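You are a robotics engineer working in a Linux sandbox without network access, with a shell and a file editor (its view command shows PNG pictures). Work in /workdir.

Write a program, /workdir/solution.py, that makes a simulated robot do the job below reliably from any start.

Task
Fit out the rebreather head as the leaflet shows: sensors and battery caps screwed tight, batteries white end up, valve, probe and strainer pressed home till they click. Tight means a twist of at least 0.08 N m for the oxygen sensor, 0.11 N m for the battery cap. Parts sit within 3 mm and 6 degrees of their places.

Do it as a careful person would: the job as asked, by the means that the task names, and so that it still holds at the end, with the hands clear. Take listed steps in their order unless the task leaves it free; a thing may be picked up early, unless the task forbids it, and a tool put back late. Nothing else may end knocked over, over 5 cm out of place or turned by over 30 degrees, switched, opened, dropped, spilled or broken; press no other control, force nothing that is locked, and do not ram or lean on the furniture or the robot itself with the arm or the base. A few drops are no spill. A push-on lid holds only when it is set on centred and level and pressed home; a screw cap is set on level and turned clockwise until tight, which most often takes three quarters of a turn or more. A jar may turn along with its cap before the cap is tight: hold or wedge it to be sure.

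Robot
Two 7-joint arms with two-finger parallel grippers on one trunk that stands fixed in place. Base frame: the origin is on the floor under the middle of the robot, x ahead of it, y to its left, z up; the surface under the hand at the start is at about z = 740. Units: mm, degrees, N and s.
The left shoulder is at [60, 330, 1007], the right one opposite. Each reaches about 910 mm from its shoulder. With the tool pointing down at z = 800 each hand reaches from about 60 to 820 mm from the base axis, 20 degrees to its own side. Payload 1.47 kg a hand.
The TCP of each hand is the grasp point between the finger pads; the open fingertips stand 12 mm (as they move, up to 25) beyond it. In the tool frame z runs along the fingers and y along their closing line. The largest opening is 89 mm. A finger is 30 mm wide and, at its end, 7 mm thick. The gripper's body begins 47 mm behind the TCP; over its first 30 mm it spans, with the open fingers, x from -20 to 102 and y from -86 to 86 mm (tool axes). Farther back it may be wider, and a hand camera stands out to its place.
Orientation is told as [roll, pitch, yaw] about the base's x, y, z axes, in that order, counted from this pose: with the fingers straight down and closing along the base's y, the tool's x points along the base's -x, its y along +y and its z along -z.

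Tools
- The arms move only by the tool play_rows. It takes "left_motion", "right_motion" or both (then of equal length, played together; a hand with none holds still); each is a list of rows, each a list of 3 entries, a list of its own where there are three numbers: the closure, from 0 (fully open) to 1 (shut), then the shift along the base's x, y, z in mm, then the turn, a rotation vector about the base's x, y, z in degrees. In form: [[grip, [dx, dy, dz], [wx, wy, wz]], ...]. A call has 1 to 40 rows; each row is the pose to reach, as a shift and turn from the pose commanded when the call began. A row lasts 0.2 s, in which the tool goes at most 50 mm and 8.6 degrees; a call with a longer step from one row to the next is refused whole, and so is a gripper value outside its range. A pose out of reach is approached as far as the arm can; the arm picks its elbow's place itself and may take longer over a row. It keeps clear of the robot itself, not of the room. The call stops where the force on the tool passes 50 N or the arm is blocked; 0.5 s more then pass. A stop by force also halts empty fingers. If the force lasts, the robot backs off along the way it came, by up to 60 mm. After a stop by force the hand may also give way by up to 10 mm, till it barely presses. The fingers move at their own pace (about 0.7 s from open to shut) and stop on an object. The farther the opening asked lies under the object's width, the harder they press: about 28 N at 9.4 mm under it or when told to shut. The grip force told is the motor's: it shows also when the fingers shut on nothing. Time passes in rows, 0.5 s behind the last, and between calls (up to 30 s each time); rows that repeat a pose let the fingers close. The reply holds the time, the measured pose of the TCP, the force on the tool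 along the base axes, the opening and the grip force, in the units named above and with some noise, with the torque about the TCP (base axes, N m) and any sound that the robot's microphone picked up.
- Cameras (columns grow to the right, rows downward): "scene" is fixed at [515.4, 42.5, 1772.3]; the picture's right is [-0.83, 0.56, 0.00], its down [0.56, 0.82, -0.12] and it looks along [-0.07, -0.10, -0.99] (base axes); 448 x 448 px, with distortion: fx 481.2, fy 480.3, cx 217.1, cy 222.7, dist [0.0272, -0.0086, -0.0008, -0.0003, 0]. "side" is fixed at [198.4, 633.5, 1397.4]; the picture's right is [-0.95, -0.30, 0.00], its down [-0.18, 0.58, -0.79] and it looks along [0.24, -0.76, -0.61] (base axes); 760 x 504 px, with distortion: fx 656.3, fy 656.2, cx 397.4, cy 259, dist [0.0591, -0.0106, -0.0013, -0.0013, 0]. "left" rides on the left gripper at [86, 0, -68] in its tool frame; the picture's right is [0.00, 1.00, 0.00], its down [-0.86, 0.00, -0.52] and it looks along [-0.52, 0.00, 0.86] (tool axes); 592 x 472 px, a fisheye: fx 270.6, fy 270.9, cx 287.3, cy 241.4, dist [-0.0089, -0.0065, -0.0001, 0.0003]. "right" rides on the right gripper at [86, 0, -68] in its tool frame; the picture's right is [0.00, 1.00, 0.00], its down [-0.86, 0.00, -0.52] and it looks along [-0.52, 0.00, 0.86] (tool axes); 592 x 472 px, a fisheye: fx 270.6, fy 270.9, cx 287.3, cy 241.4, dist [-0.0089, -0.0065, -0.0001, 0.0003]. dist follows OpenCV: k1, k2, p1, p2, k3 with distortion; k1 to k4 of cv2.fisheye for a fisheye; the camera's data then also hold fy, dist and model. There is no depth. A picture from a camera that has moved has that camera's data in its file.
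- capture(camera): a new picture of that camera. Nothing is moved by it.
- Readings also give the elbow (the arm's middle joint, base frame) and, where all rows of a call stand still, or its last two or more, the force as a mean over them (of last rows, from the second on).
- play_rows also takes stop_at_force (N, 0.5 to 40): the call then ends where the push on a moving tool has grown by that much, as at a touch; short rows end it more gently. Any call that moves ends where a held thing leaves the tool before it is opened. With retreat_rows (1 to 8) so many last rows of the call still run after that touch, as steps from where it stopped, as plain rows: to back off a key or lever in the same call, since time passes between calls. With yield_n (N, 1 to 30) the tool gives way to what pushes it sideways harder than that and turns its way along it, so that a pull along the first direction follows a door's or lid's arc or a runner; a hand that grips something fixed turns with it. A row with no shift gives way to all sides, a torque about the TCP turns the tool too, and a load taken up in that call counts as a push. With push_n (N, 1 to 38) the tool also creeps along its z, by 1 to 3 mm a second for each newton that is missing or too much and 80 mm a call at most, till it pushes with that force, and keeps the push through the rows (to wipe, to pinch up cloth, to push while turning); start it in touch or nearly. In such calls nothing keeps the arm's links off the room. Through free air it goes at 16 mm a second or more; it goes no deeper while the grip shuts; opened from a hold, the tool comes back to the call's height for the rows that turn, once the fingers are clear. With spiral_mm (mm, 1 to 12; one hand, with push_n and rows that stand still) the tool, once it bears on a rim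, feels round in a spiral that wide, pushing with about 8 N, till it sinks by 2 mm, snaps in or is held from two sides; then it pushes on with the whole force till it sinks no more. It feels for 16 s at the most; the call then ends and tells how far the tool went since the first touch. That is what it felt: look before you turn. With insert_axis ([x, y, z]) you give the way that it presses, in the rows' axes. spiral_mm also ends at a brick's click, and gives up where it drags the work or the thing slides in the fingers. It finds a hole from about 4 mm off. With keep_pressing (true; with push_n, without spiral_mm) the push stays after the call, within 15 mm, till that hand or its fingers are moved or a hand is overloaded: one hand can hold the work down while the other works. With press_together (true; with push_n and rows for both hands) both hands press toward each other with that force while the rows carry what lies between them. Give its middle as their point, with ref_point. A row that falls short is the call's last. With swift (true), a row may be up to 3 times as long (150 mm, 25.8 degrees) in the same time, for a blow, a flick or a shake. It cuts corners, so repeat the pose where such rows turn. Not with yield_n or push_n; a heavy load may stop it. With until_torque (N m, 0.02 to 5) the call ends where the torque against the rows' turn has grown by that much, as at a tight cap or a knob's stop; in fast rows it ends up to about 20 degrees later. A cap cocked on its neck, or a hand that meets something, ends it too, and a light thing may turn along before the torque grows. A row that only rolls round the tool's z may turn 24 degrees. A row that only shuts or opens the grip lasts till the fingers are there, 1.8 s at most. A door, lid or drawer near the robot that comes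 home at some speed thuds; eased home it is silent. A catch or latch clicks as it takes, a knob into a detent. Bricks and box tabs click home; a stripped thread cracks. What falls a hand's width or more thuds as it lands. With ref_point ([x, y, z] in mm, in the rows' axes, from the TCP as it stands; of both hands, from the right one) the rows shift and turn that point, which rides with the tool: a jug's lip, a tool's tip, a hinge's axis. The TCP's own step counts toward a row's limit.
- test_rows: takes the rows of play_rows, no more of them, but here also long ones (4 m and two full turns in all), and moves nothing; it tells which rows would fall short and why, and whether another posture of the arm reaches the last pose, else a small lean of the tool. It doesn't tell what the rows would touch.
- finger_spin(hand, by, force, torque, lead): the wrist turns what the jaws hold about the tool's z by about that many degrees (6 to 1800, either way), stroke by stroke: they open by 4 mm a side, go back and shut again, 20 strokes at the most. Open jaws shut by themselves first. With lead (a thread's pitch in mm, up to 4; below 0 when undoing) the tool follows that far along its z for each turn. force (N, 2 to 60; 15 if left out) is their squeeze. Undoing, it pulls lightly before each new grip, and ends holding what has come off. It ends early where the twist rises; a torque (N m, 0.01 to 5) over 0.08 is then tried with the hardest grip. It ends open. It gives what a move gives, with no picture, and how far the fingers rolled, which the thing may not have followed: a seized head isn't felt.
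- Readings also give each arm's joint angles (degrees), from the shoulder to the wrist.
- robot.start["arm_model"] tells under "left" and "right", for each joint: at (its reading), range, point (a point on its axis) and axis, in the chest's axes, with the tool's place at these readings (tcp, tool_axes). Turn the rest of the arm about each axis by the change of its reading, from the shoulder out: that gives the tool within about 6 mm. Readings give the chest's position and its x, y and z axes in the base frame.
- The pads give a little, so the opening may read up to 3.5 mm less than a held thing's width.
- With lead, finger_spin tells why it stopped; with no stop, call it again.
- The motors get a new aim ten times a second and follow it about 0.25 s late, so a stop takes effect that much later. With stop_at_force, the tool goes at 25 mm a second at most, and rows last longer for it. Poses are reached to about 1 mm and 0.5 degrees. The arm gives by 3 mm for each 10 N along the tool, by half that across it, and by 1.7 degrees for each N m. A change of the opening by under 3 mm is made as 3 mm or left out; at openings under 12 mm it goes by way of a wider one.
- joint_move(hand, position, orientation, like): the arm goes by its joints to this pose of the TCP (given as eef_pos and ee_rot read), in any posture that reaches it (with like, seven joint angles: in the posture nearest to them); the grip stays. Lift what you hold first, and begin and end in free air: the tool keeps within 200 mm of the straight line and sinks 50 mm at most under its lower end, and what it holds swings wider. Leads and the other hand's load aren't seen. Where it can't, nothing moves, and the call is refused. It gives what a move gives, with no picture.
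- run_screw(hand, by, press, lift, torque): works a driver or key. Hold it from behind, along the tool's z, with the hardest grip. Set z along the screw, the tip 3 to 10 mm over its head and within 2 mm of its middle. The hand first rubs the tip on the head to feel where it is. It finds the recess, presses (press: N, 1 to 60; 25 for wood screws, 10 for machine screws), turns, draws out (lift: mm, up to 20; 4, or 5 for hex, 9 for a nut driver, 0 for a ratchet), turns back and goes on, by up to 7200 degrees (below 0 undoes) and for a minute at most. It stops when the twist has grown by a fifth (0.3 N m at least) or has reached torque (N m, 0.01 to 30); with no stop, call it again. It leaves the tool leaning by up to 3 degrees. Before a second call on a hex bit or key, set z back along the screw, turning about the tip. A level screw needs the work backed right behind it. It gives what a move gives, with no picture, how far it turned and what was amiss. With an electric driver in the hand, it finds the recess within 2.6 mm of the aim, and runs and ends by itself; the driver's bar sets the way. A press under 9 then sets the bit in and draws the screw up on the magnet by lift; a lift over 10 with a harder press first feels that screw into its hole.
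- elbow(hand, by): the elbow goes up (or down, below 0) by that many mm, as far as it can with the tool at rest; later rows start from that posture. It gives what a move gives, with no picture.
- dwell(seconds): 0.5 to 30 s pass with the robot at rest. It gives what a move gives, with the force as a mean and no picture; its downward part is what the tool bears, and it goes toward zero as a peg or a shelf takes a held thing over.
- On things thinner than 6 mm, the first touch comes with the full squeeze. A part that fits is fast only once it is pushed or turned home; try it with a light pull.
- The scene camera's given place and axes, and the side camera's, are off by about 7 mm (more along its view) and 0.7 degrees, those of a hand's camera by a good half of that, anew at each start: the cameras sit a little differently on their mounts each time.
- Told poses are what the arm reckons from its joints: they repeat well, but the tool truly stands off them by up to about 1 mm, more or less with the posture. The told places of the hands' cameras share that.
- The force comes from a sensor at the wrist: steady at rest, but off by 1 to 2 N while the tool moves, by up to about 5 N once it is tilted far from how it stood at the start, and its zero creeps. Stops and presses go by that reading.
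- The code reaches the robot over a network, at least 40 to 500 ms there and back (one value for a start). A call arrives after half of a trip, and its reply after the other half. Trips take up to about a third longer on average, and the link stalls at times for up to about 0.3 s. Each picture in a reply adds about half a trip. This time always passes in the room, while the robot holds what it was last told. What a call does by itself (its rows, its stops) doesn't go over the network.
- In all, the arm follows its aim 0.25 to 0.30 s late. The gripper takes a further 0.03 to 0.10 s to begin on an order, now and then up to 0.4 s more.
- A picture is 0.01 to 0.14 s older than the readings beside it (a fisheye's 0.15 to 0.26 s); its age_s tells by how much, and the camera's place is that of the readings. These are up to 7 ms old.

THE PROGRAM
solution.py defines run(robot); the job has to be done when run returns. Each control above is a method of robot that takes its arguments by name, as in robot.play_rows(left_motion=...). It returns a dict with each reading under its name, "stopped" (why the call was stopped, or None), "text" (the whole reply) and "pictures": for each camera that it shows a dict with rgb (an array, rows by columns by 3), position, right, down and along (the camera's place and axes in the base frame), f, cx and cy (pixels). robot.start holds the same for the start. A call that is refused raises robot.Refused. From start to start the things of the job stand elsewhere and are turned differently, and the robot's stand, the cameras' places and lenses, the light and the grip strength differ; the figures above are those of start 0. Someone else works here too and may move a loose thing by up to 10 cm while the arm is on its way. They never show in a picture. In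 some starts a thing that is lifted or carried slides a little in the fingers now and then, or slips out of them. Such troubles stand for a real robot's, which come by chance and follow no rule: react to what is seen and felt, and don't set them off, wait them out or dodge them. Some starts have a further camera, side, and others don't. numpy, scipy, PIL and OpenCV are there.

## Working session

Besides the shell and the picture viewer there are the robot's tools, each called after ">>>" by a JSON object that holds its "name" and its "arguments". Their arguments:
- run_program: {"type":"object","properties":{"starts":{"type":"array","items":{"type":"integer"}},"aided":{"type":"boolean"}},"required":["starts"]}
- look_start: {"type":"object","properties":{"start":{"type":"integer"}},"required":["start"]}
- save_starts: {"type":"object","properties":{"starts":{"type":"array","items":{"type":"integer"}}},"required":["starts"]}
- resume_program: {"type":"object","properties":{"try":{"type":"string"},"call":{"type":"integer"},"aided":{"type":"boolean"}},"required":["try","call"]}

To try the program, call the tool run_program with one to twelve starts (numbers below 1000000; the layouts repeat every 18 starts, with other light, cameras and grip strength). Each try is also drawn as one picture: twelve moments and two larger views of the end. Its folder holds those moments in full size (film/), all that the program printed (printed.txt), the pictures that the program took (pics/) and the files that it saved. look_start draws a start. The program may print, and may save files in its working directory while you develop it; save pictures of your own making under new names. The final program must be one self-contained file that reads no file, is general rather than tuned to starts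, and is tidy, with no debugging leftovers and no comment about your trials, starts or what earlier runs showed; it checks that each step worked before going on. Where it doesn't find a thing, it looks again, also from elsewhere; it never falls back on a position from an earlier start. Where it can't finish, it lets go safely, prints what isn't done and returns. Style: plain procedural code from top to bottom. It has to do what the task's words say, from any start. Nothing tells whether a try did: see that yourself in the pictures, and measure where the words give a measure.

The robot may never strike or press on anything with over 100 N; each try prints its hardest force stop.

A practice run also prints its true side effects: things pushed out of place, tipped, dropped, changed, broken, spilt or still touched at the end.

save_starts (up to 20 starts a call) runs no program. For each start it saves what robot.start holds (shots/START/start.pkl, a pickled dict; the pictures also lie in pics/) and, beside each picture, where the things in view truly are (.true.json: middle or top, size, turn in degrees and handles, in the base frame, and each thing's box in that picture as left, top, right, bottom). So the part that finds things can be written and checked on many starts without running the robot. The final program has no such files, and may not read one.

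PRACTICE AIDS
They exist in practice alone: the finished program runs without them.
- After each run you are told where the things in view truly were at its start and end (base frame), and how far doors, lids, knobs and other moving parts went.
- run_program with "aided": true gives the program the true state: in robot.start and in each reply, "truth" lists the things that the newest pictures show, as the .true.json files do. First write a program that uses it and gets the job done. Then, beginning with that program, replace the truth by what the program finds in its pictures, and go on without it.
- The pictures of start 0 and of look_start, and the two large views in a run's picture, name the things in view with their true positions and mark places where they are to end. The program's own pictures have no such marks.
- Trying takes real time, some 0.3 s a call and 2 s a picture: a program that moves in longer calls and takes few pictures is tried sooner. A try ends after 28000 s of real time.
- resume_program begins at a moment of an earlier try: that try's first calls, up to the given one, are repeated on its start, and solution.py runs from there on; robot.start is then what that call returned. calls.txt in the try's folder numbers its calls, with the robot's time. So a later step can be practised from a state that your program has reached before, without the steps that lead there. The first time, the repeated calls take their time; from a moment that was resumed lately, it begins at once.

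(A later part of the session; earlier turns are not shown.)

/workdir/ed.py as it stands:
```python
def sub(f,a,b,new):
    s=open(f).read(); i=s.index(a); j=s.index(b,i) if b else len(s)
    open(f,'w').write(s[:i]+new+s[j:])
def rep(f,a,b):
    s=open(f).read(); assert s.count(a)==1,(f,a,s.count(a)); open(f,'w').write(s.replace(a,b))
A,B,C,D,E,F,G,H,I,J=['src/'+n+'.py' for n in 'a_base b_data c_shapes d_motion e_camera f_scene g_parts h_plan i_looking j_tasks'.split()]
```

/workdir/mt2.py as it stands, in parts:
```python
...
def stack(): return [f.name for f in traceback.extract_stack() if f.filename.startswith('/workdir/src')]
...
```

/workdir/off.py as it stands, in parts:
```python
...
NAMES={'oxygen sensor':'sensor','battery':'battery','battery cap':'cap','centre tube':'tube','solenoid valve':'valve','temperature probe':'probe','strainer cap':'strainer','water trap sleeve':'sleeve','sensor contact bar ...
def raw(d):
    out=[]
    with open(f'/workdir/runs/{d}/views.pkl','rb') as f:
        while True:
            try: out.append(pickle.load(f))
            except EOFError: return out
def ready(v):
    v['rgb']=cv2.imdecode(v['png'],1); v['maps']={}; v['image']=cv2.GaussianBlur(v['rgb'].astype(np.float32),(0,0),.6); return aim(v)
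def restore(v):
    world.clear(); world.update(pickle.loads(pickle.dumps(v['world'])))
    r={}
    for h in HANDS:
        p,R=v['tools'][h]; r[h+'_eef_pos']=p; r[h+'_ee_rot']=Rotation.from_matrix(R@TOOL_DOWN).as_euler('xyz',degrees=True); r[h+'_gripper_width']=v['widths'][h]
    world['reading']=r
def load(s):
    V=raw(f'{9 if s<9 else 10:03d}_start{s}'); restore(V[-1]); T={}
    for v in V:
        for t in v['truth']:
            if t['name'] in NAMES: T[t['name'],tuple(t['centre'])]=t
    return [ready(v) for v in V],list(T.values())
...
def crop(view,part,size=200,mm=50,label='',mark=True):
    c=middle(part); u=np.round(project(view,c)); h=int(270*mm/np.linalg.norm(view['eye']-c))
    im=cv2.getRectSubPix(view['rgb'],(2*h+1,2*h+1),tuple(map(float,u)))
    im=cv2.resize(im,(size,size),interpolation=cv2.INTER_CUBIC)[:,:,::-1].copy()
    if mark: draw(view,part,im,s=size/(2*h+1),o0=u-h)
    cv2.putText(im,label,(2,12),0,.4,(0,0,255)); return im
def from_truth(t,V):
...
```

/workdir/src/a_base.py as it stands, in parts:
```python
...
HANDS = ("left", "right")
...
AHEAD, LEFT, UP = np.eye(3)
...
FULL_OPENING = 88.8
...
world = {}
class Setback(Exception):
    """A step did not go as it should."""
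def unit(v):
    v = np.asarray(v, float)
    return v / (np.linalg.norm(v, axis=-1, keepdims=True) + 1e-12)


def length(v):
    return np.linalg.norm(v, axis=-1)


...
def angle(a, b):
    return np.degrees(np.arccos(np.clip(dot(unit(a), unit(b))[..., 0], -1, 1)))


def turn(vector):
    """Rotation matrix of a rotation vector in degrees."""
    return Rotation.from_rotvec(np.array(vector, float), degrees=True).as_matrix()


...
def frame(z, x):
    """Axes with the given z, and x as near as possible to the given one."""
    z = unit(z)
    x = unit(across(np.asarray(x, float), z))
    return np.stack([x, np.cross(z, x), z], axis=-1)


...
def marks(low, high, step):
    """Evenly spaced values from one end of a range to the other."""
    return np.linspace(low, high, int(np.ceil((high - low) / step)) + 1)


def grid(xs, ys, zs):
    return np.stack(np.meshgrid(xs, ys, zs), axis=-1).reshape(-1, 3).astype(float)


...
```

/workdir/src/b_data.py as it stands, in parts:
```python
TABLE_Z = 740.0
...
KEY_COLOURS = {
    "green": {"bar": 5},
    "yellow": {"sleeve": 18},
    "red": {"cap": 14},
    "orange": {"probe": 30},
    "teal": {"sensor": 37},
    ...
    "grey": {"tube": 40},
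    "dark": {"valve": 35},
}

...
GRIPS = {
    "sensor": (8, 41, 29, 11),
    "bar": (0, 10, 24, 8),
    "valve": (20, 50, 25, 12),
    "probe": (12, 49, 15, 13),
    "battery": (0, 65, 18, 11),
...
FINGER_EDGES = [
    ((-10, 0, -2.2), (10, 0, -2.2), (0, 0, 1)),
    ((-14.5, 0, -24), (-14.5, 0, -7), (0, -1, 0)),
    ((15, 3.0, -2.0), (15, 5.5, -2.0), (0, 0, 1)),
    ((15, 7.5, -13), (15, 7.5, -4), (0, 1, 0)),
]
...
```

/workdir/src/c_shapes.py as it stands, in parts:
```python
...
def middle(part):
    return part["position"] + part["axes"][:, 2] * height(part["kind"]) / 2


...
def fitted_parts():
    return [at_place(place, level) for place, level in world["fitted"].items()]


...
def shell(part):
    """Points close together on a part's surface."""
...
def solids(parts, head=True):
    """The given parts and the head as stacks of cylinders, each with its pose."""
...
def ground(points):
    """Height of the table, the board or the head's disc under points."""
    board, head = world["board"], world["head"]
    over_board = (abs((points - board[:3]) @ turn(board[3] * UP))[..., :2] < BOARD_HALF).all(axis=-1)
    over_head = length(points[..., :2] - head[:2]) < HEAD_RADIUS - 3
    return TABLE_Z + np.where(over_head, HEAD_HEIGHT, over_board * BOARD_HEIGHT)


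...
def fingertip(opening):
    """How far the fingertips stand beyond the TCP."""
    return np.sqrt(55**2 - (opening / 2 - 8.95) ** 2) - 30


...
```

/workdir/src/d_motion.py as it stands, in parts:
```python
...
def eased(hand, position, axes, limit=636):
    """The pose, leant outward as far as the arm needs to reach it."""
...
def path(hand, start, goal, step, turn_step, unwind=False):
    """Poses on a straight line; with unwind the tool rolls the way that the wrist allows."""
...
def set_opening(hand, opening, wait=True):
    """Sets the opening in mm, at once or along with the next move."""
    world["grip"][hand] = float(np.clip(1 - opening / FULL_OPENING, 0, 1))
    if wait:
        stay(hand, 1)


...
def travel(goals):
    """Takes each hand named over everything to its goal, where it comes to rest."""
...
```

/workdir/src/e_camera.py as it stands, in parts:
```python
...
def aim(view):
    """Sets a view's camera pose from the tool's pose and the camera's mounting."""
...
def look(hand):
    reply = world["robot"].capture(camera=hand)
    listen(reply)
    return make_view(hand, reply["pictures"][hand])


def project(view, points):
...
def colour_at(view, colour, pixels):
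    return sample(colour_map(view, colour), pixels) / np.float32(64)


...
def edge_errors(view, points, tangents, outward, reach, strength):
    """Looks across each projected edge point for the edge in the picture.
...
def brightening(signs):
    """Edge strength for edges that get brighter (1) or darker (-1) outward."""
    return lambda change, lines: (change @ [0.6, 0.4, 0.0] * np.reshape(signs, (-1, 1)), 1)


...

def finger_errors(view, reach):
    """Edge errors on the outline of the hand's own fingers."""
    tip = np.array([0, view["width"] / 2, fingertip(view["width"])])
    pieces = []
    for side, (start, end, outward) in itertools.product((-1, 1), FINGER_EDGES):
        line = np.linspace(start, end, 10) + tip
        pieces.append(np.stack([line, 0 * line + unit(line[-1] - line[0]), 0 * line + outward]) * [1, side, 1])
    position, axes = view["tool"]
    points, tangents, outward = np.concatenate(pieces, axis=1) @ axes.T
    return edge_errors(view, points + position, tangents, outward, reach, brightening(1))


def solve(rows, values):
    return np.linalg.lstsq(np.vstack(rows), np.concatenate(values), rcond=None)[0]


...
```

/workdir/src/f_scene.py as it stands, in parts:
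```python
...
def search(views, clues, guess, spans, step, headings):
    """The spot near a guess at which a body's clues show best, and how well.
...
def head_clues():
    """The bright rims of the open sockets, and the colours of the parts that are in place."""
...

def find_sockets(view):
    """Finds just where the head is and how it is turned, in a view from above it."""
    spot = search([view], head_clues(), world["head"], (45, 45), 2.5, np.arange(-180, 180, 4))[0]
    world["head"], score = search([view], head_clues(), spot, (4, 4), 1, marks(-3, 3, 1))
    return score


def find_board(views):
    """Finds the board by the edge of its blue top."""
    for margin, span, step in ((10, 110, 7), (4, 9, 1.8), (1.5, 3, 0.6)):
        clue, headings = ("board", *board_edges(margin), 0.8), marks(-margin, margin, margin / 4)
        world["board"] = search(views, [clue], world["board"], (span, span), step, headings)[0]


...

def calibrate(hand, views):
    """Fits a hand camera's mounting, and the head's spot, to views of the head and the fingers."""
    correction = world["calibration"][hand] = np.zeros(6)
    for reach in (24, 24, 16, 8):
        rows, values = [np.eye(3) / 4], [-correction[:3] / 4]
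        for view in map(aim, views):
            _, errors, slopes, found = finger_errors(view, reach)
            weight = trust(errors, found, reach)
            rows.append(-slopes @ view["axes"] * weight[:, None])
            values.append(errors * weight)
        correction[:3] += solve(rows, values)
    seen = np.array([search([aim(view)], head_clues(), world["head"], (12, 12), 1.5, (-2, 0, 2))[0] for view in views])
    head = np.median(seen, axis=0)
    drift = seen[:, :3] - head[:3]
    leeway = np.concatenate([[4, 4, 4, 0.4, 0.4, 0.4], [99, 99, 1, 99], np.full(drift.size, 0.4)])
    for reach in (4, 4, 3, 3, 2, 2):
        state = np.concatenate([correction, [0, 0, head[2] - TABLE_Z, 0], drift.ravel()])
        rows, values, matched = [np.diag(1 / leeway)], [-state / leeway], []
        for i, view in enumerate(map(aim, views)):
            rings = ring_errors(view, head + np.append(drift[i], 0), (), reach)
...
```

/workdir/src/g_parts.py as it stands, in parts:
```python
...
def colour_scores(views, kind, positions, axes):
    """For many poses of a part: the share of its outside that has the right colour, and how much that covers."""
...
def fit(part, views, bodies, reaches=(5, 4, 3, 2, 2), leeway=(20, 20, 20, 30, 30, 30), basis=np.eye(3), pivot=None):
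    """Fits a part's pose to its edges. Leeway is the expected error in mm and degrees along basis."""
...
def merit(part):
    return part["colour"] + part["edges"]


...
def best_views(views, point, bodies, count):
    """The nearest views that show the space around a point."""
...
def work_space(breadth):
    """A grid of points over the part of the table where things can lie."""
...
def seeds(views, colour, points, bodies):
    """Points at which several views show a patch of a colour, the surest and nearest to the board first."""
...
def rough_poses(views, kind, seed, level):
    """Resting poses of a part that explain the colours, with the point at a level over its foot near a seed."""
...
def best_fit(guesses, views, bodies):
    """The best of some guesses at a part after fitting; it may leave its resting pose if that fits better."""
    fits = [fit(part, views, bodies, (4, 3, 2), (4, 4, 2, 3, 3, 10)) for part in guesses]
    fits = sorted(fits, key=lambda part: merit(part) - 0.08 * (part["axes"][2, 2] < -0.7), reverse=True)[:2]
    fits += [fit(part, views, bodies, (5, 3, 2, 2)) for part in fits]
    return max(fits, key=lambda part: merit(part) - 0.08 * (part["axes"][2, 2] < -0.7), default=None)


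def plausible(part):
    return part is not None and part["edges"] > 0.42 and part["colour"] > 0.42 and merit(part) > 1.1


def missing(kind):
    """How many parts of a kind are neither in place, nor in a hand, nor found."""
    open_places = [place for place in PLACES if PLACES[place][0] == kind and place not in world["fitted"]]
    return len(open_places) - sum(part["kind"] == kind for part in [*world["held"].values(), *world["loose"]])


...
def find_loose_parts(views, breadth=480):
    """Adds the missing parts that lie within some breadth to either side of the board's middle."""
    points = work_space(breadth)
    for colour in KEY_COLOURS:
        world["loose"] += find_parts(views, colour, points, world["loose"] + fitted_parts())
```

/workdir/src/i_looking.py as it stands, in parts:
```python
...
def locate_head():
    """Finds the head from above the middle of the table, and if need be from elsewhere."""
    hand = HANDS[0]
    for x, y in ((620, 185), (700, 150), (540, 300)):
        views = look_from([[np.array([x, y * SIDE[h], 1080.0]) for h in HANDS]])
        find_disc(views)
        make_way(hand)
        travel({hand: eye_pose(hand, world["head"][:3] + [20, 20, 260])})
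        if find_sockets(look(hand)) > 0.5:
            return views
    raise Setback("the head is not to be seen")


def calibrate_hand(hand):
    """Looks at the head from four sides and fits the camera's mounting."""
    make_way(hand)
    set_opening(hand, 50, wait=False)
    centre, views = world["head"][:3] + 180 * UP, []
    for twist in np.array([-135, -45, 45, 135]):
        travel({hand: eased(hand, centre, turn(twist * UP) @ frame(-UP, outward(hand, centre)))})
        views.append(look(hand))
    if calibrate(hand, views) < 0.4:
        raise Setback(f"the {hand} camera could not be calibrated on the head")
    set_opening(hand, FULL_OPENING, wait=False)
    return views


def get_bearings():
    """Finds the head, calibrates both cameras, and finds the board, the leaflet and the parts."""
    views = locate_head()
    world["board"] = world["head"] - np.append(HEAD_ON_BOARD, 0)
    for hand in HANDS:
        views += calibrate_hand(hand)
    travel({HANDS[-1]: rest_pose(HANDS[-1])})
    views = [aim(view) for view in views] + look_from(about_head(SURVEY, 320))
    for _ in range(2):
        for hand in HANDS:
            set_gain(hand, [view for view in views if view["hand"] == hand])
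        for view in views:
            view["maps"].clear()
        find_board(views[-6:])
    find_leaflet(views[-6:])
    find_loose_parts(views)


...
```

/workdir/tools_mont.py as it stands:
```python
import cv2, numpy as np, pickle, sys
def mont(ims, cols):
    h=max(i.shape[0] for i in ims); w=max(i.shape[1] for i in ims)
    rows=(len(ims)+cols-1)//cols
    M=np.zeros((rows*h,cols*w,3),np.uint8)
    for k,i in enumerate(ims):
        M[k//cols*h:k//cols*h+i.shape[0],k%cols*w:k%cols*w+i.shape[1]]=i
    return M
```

```bash
cd /workdir && cat > e8.py <<'E'
from ed import *
sub(E,'def finger_errors','def solve','''def finger_outline(view):
    """The outline of the hand's own fingers: points, tangents and outward directions."""
    tip = np.array([0, view["width"] / 2, fingertip(view["width"])])
    pieces = []
    for side, (start, end, outward) in itertools.product((-1, 1), FINGER_EDGES):
        line = np.linspace(start, end, 10) + tip
        pieces.append(np.stack([line, 0 * line + unit(line[-1] - line[0]), 0 * line + outward]) * [1, side, 1])
    position, axes = view["tool"]
    points, tangents, outward = np.concatenate(pieces, axis=1) @ axes.T
    return points + position, tangents, outward


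def finger_errors(view, reach):
    return edge_errors(view, *finger_outline(view), reach, brightening(1))


''')
sub(F,'def calibrate','    seen = np.array','''def camera_shift(views):
    """How far a hand's camera sits off its told place, from where it shows the dark fingers."""
    best = np.zeros(3)
    for span, step in ((18, 2), (3, 0.6)):
        shifts, scores = best + grid(*[marks(-span, span, step)] * 3), 0
        for view in views:
            points, _, outward = finger_outline(view)
            points = points - (shifts @ view["axes"].T)[:, None]
            inside, outside = (colour_at(view, "light", project(view, points + s * step * outward)) for s in (-1, 1))
            scores = scores + np.clip(outside - inside, -0.7, 0.7).sum(axis=1)
        best = shifts[scores.argmax()]
    return best


def calibrate(hand, views):
    """Fits a hand camera's mounting, and the head's spot, to views of the head and the fingers."""
    correction = world["calibration"][hand] = np.zeros(6)
    correction[:3] = camera_shift([aim(view) for view in views])
''')
sub(F,'def find_sockets','def find_board','''def find_sockets(view):
    """Finds where the head is and how it is turned, from above it; a camera may show it nearer or farther than it is."""
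    guesses = [world["head"] * [1, 1, 0, 0] + [0, 0, TABLE_Z + rise, 0] for rise in (-10, 0, 10)]
    spots = [search([view], head_clues(), guess, (36, 36), 2.5, np.arange(-180, 180, 4))[0] for guess in guesses]
    fits = [search([view], head_clues(), spot, (4, 4), 1, marks(-3, 3, 1)) for spot in spots]
    world["head"], score = max(fits, key=lambda found: found[1])
    world["head"][2] = TABLE_Z
    return score


''')
rep(I,'((620, 185), (700, 150), (540, 300))','((660, 180), (720, 160), (570, 180))')
rep(I,'find_sockets(look(hand)) > 0.5:','find_sockets(look(hand)) > 0.58:')
sub(I,'''    centre, views = world["head"][:3] + 180 * UP, []''','def get_bearings','''    for level, first in ((180, -135), (200, -150), (170, -120)):
        centre, views = world["head"][:3] + level * UP, []
        for twist in first + np.arange(0, 360, 90):
            travel({hand: eased(hand, centre, turn(twist * UP) @ frame(-UP, outward(hand, centre)))})
            views.append(look(hand))
        if calibrate(hand, views) > 0.4:
            set_opening(hand, FULL_OPENING, wait=False)
            return views
    raise Setback(f"the {hand} camera could not be calibrated on the head")


''')
E
python3 e8.py && cat > u29.py <<'E'
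import os; os.environ['OMP_NUM_THREADS']=os.environ['OPENBLAS_NUM_THREADS']='1'
exec(open('/workdir/off.py').read())
from multiprocessing import Pool
def first(d,n):
    out=[]
    with open(f'/workdir/runs/{d}/views.pkl','rb') as f:
        for _ in range(n): out.append(pickle.load(f))
    return out
def one(d):
    V=first(d,14); restore(V[-1]); C={h:world['calibration'][h].copy() for h in HANDS}; H=world['head'].copy(); out=d[4:]
    r=np.random.default_rng(int(d.split('start')[1]))
    for h,sl in (('left',slice(3,7)),('right',slice(7,11))):
        want=r.choice([-1,1],3)*[9,9,14]; o,t=world['mount'][h]; world['mount'][h]=(o+t@(C[h][:3]-want),t)
        vs=[ready(v) for v in V[sl]]; world['calibration'][h]=np.zeros(6); t0=time.time(); s=camera_shift([aim(v) for v in vs])-want; t0=time.time()-t0
        if h=='left':
            world['head']=H+[10,-10,0,0]; out+=' sock %.2f %s'%(find_sockets(ready(V[2])),world['head']-H)
        m=calibrate(h,vs); out+=' | %s %.2f %s %s'%(s,m,world['calibration'][h]-np.append(want,C[h][3:]),(world['head']-H)[:2])
    return out
with Pool(2) as P:
    for x in P.imap(one,[os.path.basename(d) for d in sorted(glob.glob('runs/01[67]_*')) if not d.endswith('53')]): print(x,flush=True)
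E
time python3 u29.py
```

```text
start21 sock 0.93 [ -2.2 -12.2  -0.3  -0.2] | [-0.4  0.4  0. ] 0.88 [ 0. -0.  0. -0. -0.  0.] [-0.9 -1.3] | [-0.4  1.   0.4] 0.90 [-0.  0.  0.  0.  0. -0.] [-0. -0.]
start22 sock 0.92 [-1.2  8.6 -0.6 -0.1] | [-0.4 -0.2 -0.6] 0.87 [-0.1 -0.  -0.  -0.   0.  -0. ] [-1.  -1.6] | [ 0.2 -0.4 -0.4] 0.91 [ 0. -0.  0. -0. -0.  0.] [0. 0.]
start23 sock 0.87 [-1.2 -7.8  0.5 -0.3] | [ 0.4 -0.2  0.2] 0.90 [ 0.1 -0.   0.  -0.  -0.   0. ] [0.6 0.6] | [-0.4  0.2  0.4] 0.91 [-0.  0.  0.  0.  0. -0.] [ 0. -0.]
start24 sock 0.91 [-8.6 -4.8 -0.4 -0. ] | [-0.2 -0.4 -0.2] 0.89 [ 0.  0. -0.  0. -0.  0.] [-0.5  0.9] | [0.4 0.4 0.2] 0.93 [ 0. -0. -0. -0. -0.  0.] [0. 0.]
start26 sock 0.85 [-1.2  8.6 -0.6 -0.3] | [-0.4 -0.2  0.2] 0.87 [-0.  0. -0.  0.  0. -0.] [-0.4 -0.2] | [-0.4  0.4  0. ] 0.88 [ 0.  0.  0.  0. -0.  0.] [-0. -0.]
start28 sock 0.85 [ 9.8  6.1 -0.9 -0. ] | [0.4 1.  0. ] 0.89 [-0. -0.  0. -0.  0. -0.] [-0.1 -0.4] | [ 1.   1.  -1.2] 0.89 [-0. -0. -0. -0.  0. -0.] [ 0. -0.]
start30 sock 0.89 [-7.1 -7.3 -0.6 -0.1] | [0.4 1.  0.6] 0.88 [ 0.  0. -0.  0. -0.  0.] [-0.2 -0.6] | [ 1.  -1.6  0.8] 0.89 [ 0.  0.  0.  0. -0.  0.] [-0. -0.]
start33 sock 0.98 [-6.1 16.1 -0.2  0.1] | [0.4 1.  0.6] 0.91 [-0.  0.  0.  0.  0. -0.] [-0.   0.9] | [-0.2  0.2  1. ] 0.88 [-0. -0. -0. -0.  0. -0.] [0. 0.]
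start34 sock 0.97 [-15.1  -0.3  -0.7  -1. ] | [ 0.2  0.4 -0.2] 0.13 [-1.5 -0.   0.  -0.   0.7 -0. ] [-0.6 -0.1] | [ 1.  -0.4  0. ] 0.93 [-0.  0.  0.  0.  0.  0.] [-0. -0.]
start144 sock 0.92 [ 1.3 -9.8 -0.7 -0.1] | [0.4 0.4 0. ] 0.84 [ 0.1 -0.   0.  -0.  -0.   0. ] [ 0.1 -0.6] | [1.  0.4 0.2] 0.92 [ 0. -0.  0. -0. -0.  0.] [0. 0.]
start19 sock 0.90 [-7.1 13.6 -0.6  1.1] | [ 1.  -0.2  0.2] 0.85 [-0.1  0.   0.   0.   0.  -0. ] [ 0.3 -1.6] | [ 0.4  1.  -0.2] 0.89 [-0.  0.  0.  0.  0. -0.] [-0. -0.]
start25 sock 0.86 [ 1.3  8.6 -0.8  0. ] | [-0.4  0.4 -0.2] 0.91 [-0.  0. -0.  0.  0. -0.] [-0.5  0.2] | [0.4 0.4 0. ] 0.91 [ 0.  0.  0.  0. -0.  0.] [-0.  0.]
start27 sock 0.91 [-2.2 -8.3 -0.8  0. ] | [ 0.4 -0.2  0.2] 0.92 [ 0. -0.  0. -0. -0.  0.] [-0.7  0.5] | [1.  0.4 0.6] 0.91 [ 0. -0.  0. -0. -0.  0.] [-0.  0.]
start32 sock 0.83 [ 3.8  6.1 -0.2 -0.1] | [ 0.2  1.  -1. ] 0.90 [-0.   0.  -0.1  0.   0.  -0. ] [ 0.7 -0.1] | [0.4 1.  0.6] 0.92 [-0.  0.  0.  0.  0. -0.] [-0.  0.]
start35 sock 0.87 [-6.1 -6.3 -0.4 -0.1] | [0.4 0.4 0.6] 0.91 [ 0.  0. -0.  0. -0.  0.] [-0.2  0. ] | [-0.2 -0.4  1. ] 0.92 [ 0. -0. -0. -0. -0.  0.] [-0.  0.]
start37 sock 0.96 [  8.8 -11.2  -0.5   0.5] | [ 0.4 -0.2  0. ] 0.89 [ 0. -0. -0. -0. -0.  0.] [0.6 2.5] | [0.4 0.4 0. ] 0.89 [-0.  0.  0.  0.  0. -0.] [-0.  0.]
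start39 sock 0.91 [10.2  6.1 -1.1 -0.1] | [1.  1.  0.6] 0.88 [-0. -0.  0. -0.  0. -0.] [-0.7 -0.2] | [0.2 0.4 0.4] 0.91 [-0. -0.  0. -0.  0. -0.] [-0.  0.]
start43 sock 0.88 [ 7.8  6.1 -0.2 -0. ] | [-0.4  0.4  0. ] 0.86 [-0.1 -0.   0.  -0.   0.  -0. ] [ 0.  -0.2] | [ 1.6 -0.2  0.8] 0.90 [ 0.1 -0.   0.  -0.  -0.   0. ] [-0. -0.]
start45 sock 0.94 [16.2  0.2 -0.6  0.1] | [-0.4  1.  -0.2] 0.11 [-0.4  3.2 -0.9  1.7  0.2 -0. ] [ 3.3 -2.3] | [0.2 0.4 1. ] 0.91 [-0. -0. -0. -0.  0. -0.] [-0.  0.]
start50 sock 0.98 [16.2 -2.3 -0.5 -1. ] | [ 1.  -0.4  0. ] 0.09 [-1.2  1.2 -0.4  0.6  0.6 -0.1] [12.2 -4.5] | [-1.  -1.   0.8] 0.91 [-0. -0. -0. -0.  0. -0.] [-0.  0.]
real	1m53.402s
user	3m19.210s
sys	0m19.788s
```

```bash
cd /workdir && python3 - <<'E'
from ed import *
rep(F,'world["head"], (12, 12), 1.5, (-2, 0, 2))','world["head"], (21, 21), 1.5, (-2, 0, 2))')
E
cat > u30.py <<'E'
"""regression of find_loose_parts on all recorded surveys"""
import os; os.environ['OMP_NUM_THREADS']=os.environ['OPENBLAS_NUM_THREADS']='1'
exec(open('/workdir/off.py').read())
from multiprocessing import Pool
def one(d):
    V=raw(d); out=''
    groups=[]; cur=[]
    for i,v in enumerate(V):
        if 'get_bearings' in v['stack'] or 'survey' in v['stack']: cur.append(i)
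        elif cur: groups.append((cur,i)); cur=[]
    if cur: groups.append((cur[:10],cur[-1]))
    for g,i in groups[:3]:
        restore(V[i]); old=world['loose']; world['loose']=[]; world['held']={}
        vs=[ready(V[k]) for k in (g if g[0]==0 else g[:6])]; T=[t for k in g for t in V[k]['truth']]; t0=time.time()
        find_loose_parts(vs)
        miss=[k for k in GRIPS if missing(k)>0]
        if miss: find_loose_parts([ready(V[k]) for k in g[:10]] if g[0] else vs,850)
        bad=[]
        for p in world['loose']:
            ts=[t for t in T if NAMES.get(t['name'])==p['kind']]; t=min(ts,key=lambda t:length(middle(p)-t['centre']))
            e=length(middle(p)-t['centre'])
            if e>4 or abs(angle(p['axes'][:,2],UP)-t['tilt'])>10: bad.append((p['kind'],round(e,1),round(angle(p['axes'][:,2],UP)),t['tilt'],round(merit(p),2)))
        out+='%s #%d n=%d %.0fs first-missing %s still %s bad %s\n'%(d,g[0],len(world['loose']),time.time()-t0,miss,[k for k in GRIPS if missing(k)>0],bad)
    return out
with Pool(2) as P:
    for x in P.imap(one,[os.path.basename(d) for d in sorted(glob.glob(sys.argv[1])) if not d.endswith('53')]): print(x.replace('np.float64',''),end='',flush=True)
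E
time python3 u30.py 'runs/01[67]_*'
```

```text
016_start21 #0 n=13 19s first-missing [] still [] bad []
016_start21 #55 n=8 8s first-missing [] still [] bad []
016_start22 #0 n=13 20s first-missing [] still [] bad []
016_start23 #0 n=13 17s first-missing [] still [] bad [('sleeve', (1.2), 179, 0, (1.85))]
016_start24 #0 n=13 15s first-missing [] still [] bad []
016_start26 #0 n=13 20s first-missing [] still [] bad []
016_start26 #53 n=8 9s first-missing [] still [] bad []
016_start26 #61 n=8 10s first-missing [] still [] bad []
016_start28 #0 n=13 15s first-missing [] still [] bad []
016_start30 #0 n=13 20s first-missing [] still [] bad []
016_start30 #35 n=11 11s first-missing [] still [] bad [('battery', (5.2), 90, 90, (1.71))]
016_start33 #0 n=13 17s first-missing [] still [] bad []
016_start33 #69 n=6 7s first-missing [] still [] bad []
016_start33 #94 n=3 4s first-missing [] still [] bad []
016_start34 #0 n=12 23s first-missing ['sensor'] still ['sensor'] bad []
016_start34 #84 n=3 4s first-missing [] still [] bad []
017_start144 #0 n=13 20s first-missing [] still [] bad []
017_start19 #0 n=13 19s first-missing [] still [] bad []
017_start25 #0 n=13 17s first-missing [] still [] bad []
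017_start25 #35 n=11 10s first-missing [] still [] bad []
017_start27 #0 n=13 18s first-missing [] still [] bad []
017_start27 #80 n=5 5s first-missing [] still [] bad []
017_start27 #94 n=5 5s first-missing [] still [] bad []
017_start32 #0 n=13 20s first-missing [] still [] bad []
017_start35 #0 n=12 26s first-missing ['sensor'] still ['sensor'] bad []
017_start35 #35 n=11 11s first-missing [] still [] bad []
017_start35 #56 n=9 16s first-missing [] still [] bad [('valve', (853.2), 7, 90, (1.27))]
017_start37 #0 n=13 22s first-missing [] still [] bad []
017_start37 #48 n=9 8s first-missing [] still [] bad []
017_start37 #107 n=1 1s first-missing [] still [] bad []
017_start39 #0 n=13 18s first-missing [] still [] bad []
017_start39 #85 n=4 5s first-missing [] still [] bad []
017_start39 #94 n=4 4s first-missing [] still [] bad []
017_start43 #0 n=13 22s first-missing [] still [] bad []
017_start45 #0 n=13 18s first-missing [] still [] bad []
017_start45 #62 n=7 7s first-missing [] still [] bad []
017_start45 #88 n=5 4s first-missing [] still [] bad []
017_start50 #0 n=13 22s first-missing [] still [] bad []
real	4m25.223s
user	8m26.008s
sys	0m8.419s
```

```bash
cd /workdir && grep -m1 -A13 "find_loose_parts" runs/016_start34/log.txt | grep sensor; grep -m1 -A13 "find_loose_parts" runs/017_start35/log.txt | grep sensor; cat > u31.py <<'E'
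exec(open('/workdir/off.py').read())
V=raw('017_start35'); restore(V[62]); world['loose']=[]
vs=[ready(v) for v in V[56:62]]; find_loose_parts(vs); p=[p for p in world['loose'] if p['kind']=='valve'][0]
print(middle(p),p['edges'],p['colour']); ims=[crop(v,p,300,70) for v in best_views(vs,middle(p),solids([]),3)]
world['loose']=[q for q in world['loose'] if q is not p]
vs=[ready(v) for v in V[56:70]]; pts=work_space(850); B=solids(world['loose']+fitted_parts())
for c in ('brass','dark'): print(c,np.array(seeds(vs,c,pts,B)).round().tolist())
seed=np.array([557,-733,753.]); near=best_views(vs,seed,B,4); print(len(near))
q=best_fit(rough_poses(near[:3],'valve',seed,35),near,B); print(middle(q),q['axes'][:,2],q['edges'],q['colour'])
ims+=[crop(v,q,300,70) for v in near[:3]]
cv2.imwrite('v/u31.png',mont(ims,3))
E
python3 u31.py
```

```text
            sensor c[440.7 -33.6 766.4] a[0.18, -0.98, 0.0] e0.80 c0.84 err [-0.3  1.4  0.4] tilt 89.9/90
            sensor c[678.5  74.5 766.1] a[0.16, 0.99, -0.0] e0.86 c0.74 err [-0.5  0.5  0.1] tilt 90.2/90
            sensor c[401.1  32.6 761. ] a[-0.87, -0.13, -0.47] e0.77 c0.60 err [0.1 1.6 2. ] tilt 117.9/118
            sensor c[749.9  91.7 765.6] a[0.34, 0.94, -0.0] e0.88 c0.75 err [-0.1 -1.3 -0.4] tilt 90.1/90
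            sensor c[517.3 117.2 765.5] a[-0.92, 0.38, -0.02] e0.83 c0.62 err [ 0.3 -0.8  0.5] tilt 90.9/91
            sensor c[498.5  64.3 757.1] a[-0.82, -0.51, -0.26] e0.57 c0.60 err [-0.5  0.3 -1.9] tilt 105.2/116
[843.9  70.3 766.9] 0.60308987 0.6717665489385616
brass [[565.0, -740.0, 745.0], [580.0, -710.0, 768.0], [920.0, -470.0, 745.0], [920.0, -535.0, 745.0], [920.0, -590.0, 745.0], [920.0, -650.0, 745.0], [970.0, -590.0, 784.0], [985.0, -645.0, 755.0], [920.0, -705.0, 745.0], [970.0, -620.0, 784.0], [585.0, -680.0, 784.0], [905.0, -560.0, 784.0], [970.0, -535.0, 784.0], [905.0, -510.0, 784.0]]
dark [[500.0, -160.0, 745.0], [840.0, 70.0, 784.0], [845.0, -95.0, 784.0], [570.0, 100.0, 756.0], [840.0, 100.0, 784.0], [570.0, 165.0, 756.0], [845.0, -65.0, 784.0], [755.0, 205.0, 745.0], [675.0, -170.0, 756.0], [570.0, -265.0, 766.0], [540.0, -735.0, 745.0], [560.0, -705.0, 768.0], [560.0, -205.0, 756.0], [485.0, -135.0, 745.0]]
4
[ 557.8 -733.8  754.2] [-1. -0.  0.] 0.8093565 0.8734063805667239
```

View /workdir/v/u31.png

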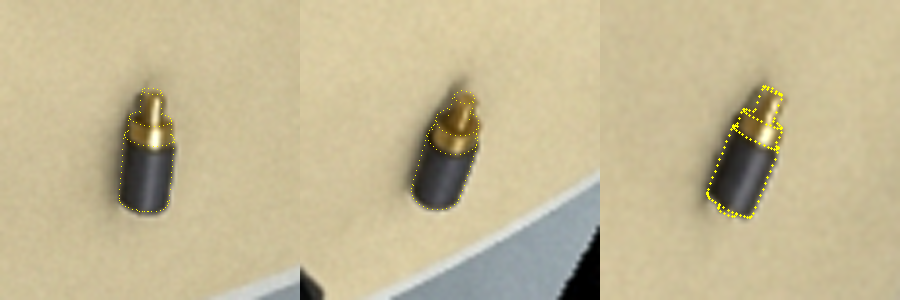

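```bash
cd /workdir && python3 - <<'E'
from ed import *
rep(B,'    "dark": {"valve": 35},\n','')
E
cat > u32.py <<'E'
exec(open('/workdir/off.py').read())
ims=[]
for d,c in (('016_start34',[401,32,759]),('017_start35',[499,64,759])):
    V=raw(d); i=[k for k,v in enumerate(V) if 'get_bearings' not in v['stack']][0]; restore(V[i]); old=world['loose']
    world['loose']=[p for p in old if p['kind'] in('bar','sleeve','cap','probe')]
    vs=[ready(v) for v in V[:i]]; pts=work_space(480); B=solids(world['loose'])
    S=seeds(vs,'teal',pts,B); print(np.array(S).round().tolist())
    for s in S:
        if length(s-c)<50:
            near=best_views(vs,s,B,4); R=rough_poses(near[:3],'sensor',s,37); q=best_fit(R,near,B)
            print(s,len(near),len(R),q and (middle(q),q['axes'][:,2].round(2).tolist(),q['edges'],q['colour']))
            if q: ims+=[crop(v,q,250,60) for v in near[:4]]
cv2.imwrite('v/u32.png',mont(ims,4))
E
python3 u32.py
```

```text
[[448.0, -42.0, 779.0], [675.0, 84.0, 779.0], [389.0, 24.0, 768.0], [695.0, 109.0, 745.0], [423.0, -26.0, 756.0], [467.0, -62.0, 795.0]]
[388.9  24.4 768. ] 4 3 (array([384.7,  54.7, 756.3]), [-0.74, 0.21, -0.64], np.float32(0.32513425), np.float64(0.6083750173898715))
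[[750.0, 105.0, 779.0], [500.0, 115.0, 768.0], [490.0, 50.0, 768.0], [490.0, 145.0, 755.0], [475.0, 75.0, 745.0]]
[489.8  50.4 768. ] 4 4 (array([495.6,  63.7, 755.3]), [-0.82, -0.57, 0.03], np.float32(0.46828383), np.float64(0.5968065909833974))
[474.8  75.4 745. ] 4 3 (array([497. ,  64.3, 757.7]), [-0.79, -0.62, -0.04], np.float32(0.5076223), np.float64(0.5669631112085222))
```

```bash
cd /workdir && cat > u33.py <<'E'
"""builds the set of tilted parts with their survey views"""
exec(open('/workdir/off.py').read())
cases=[]
for d in sorted(glob.glob('runs/01[467]_*')):
    d=os.path.basename(d)
    if d.endswith('53'): continue
    V=[]
    with open(f'/workdir/runs/{d}/views.pkl','rb') as f:
        for _ in range(18): V.append(pickle.load(f))
    restore(V[17]); T={(t['name'],tuple(np.round(np.array(t['centre'])/5))):t for v in V[:17] for t in v['truth'] if t['name'] in NAMES}
    vs=None
    for t in T.values():
        if abs((t['tilt']+45)%90-45)>10:
            vs=vs or [ready(v) for v in V[:17]]
            p=from_truth(t,vs); others=[q for q in world['loose'] if length(middle(q)-middle(p))>15]; B=solids(others); near=best_views(vs,middle(p),B,4)
            q=fit(p,near,B); sc=colour_scores(near[:3],p['kind'],q['position'][None],q['axes'][None])[1][0]
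            s=shell(q); gap=(s[:,2]-ground(s)).min()
            print(d,p['kind'],t['tilt'],'fit',middle(q)-t['centre'],'%.0f e%.2f c%.2f score %.2f gap %.1f'%(angle(q['axes'][:,2],UP),q['edges'],q['colour'],sc,gap))
            cases.append((d,q,others,[{k:x for k,x in v.items() if k not in('rgb','image','maps','world')} for v in near],V[17]['world']))
pickle.dump(cases,open('tilted.pkl','wb'))
E
python3 u33.py
```

```text
014_start20 strainer 32 fit [0.6 0.  0. ] 31 e0.87 c0.97 score 1.12 gap -0.9Traceback (most recent call last):
  File "/workdir/u33.py", line 9, in <module>
    for _ in range(18): V.append(pickle.load(f))
                                 ~~~~~~~~~~~^^^
EOFError: Ran out of input
```

```bash
cd /workdir && sed -i "s/        for _ in range(18): V.append(pickle.load(f))/        try:\n            for _ in range(18): V.append(pickle.load(f))\n        except EOFError: continue/" u33.py && python3 u33.py && cat > u34.py <<'E'
import os; os.environ['OMP_NUM_THREADS']=os.environ['OPENBLAS_NUM_THREADS']='1'
exec(open('/workdir/off.py').read())
from multiprocessing import Pool
if len(sys.argv)>1: exec(open(sys.argv[1]).read())
C=pickle.load(open('tilted.pkl','rb'))
def one(c):
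    d,q,others,near,w=c; world.clear(); world.update(w); near=[ready(v) for v in near]; B=solids(others); kind=q['kind']
    level=[k[kind] for k in KEY_COLOURS.values() if kind in k][0]; r=np.random.default_rng(1); ok=0; t=time.time()
    for _ in range(8):
        seed=q['position']+q['axes'][:,2]*level+r.normal(size=3)*[5,5,3]+[0,0,10]
        p=best_fit(rough_poses(near[:3],kind,seed,level),near,B)
        ok+=plausible(p) and length(middle(p)-middle(q))<3 and angle(p['axes'][:,2],q['axes'][:,2])<7
    return '%s %s %d/8 %.1fs'%(d[4:],kind,ok,(time.time()-t)/8)
with Pool(2) as P: print('; '.join(P.map(one,C,1)))
E
python3 u34.py
```

```text
014_start20 strainer 32 fit [0.6 0.  0. ] 31 e0.87 c0.97 score 1.12 gap -0.9
014_start31 strainer 29 fit [-1.6 -0.1  1.7] 28 e0.89 c0.99 score 1.35 gap 2.3
016_start23 strainer 20 fit [-0.9  0.7 -0.1] 20 e0.93 c0.98 score 1.31 gap -0.7
016_start34 sleeve 17 fit [-0.1  0.5  0.9] 17 e0.96 c0.93 score 0.78 gap 0.8
016_start34 sensor 118 fit [ 0.2 -0.6  0.8] 117 e0.40 c0.33 score -0.21 gap 0.5
017_start19 strainer 19 fit [-0.2  1.3  1.1] 20 e0.96 c0.98 score 1.29 gap 0.7
017_start27 sensor 68 fit [ 4.1 -2.6 -0.2] 71 e0.45 c0.47 score 0.09 gap -0.8
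017_start27 strainer 33 fit [ 0.6 -0.3  0.9] 32 e0.92 c0.98 score 1.02 gap 0.4
017_start35 sensor 116 fit [0.4 0.7 0.4] 119 e0.48 c0.46 score 0.05 gap -0.2
017_start37 strainer 19 fit [-1.4  1.6  1. ] 20 e0.95 c0.98 score 1.27 gap 0.6
017_start45 sensor 68 fit [ 4.3 -2.7  1. ] 72 e0.44 c0.42 score 0.04 gap -0.8
017_start45 strainer 33 fit [ 0.3 -0.3  0.7] 32 e0.92 c0.98 score 1.07 gap 0.2
start20 strainer 8/8 0.5s; start31 strainer 4/8 0.6s; start23 strainer 8/8 0.5s; start34 sleeve 8/8 0.8s; start34 sensor 0/8 0.5s; start19 strainer 8/8 0.6s; start27 sensor 0/8 0.6s; start27 strainer 3/8 0.6s; start35 sensor 0/8 0.7s; start37 strainer 8/8 0.6s; start45 sensor 0/8 0.7s; start45 strainer 6/8 0.6s
```

```bash
cd /workdir && ls && wc -l src/* && cat build.sh
```

```text
__pycache__
ba_head.py
build.sh
cal005.pkl
calib0.pkl
cases011.pkl
dbg.py
dbg_battery.pkl
dbg_probe.pkl
dbg_sensor.pkl
dbg_tube.pkl
dbg_valve.pkl
dev.py
dev_survey.py
devwrap.py
e1.py
e2.py
e3.py
e4.py
e5.py
e6.py
e7.py
e8.py
ed.py
ev.py
exp.py
exp2.py
groups011.pkl
lg.sh
m_motion_old.py
mem.log
mk_loose.py
mk_truth.py
mock.py
mt.py
mt2.py
off.py
pics
ps.log
resume.json
resume.py
rl.py
rs.py
runs
rworlds.pkl
shots
solution.py
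src
st.py
start0
t1.py
t2.py
t3.py
t4.py
t5.py
t6.py
t7.py
t8.py
t9.py
tilted.pkl
tools_cam.py
tools_mont.py
tools_truth.py
truth_parts.pkl
u1.py
u10.pkl
u10.py
u11.py
u12.py
u13.py
u14.py
u15.py
u16.py
u17.py
u18.py
u19.py
u2.py
u20.py
u21.py
u22.py
u23.py
u24.py
u25.py
u26.py
u27.py
u28.py
u29.py
u3.py
u30.py
u31.py
u32.py
u33.py
u34.py
u4.py
u5.py
u6.py
u7.py
u8.py
u9.py
v
worlds.pkl
x1.py
  103 src/a_base.py
  124 src/b_data.py
  251 src/c_shapes.py
  241 src/d_motion.py
  211 src/e_camera.py
  151 src/f_scene.py
  194 src/g_parts.py
  199 src/h_plan.py
  171 src/i_looking.py
  299 src/j_tasks.py
 1944 total
#!/bin/bash
# build.sh [dev]: concatenates src/*.py into solution.py; with dev, appends the logging wrapper
cd /workdir
python3 - "$@" <<'P'
import glob,sys
parts=[open(f).read().strip('\n') for f in sorted(glob.glob('src/*.py'))]
s=parts[0]+'\n\n\n'+'\n\n\n'.join(parts[1:])+'\n'
for extra in sys.argv[1:]: s+='\n\n'+open(extra).read()
open('solution.py','w').write(s)
P
python3 -c "compile(open('/workdir/solution.py').read(),'s','exec')" && wc -l solution.py
```

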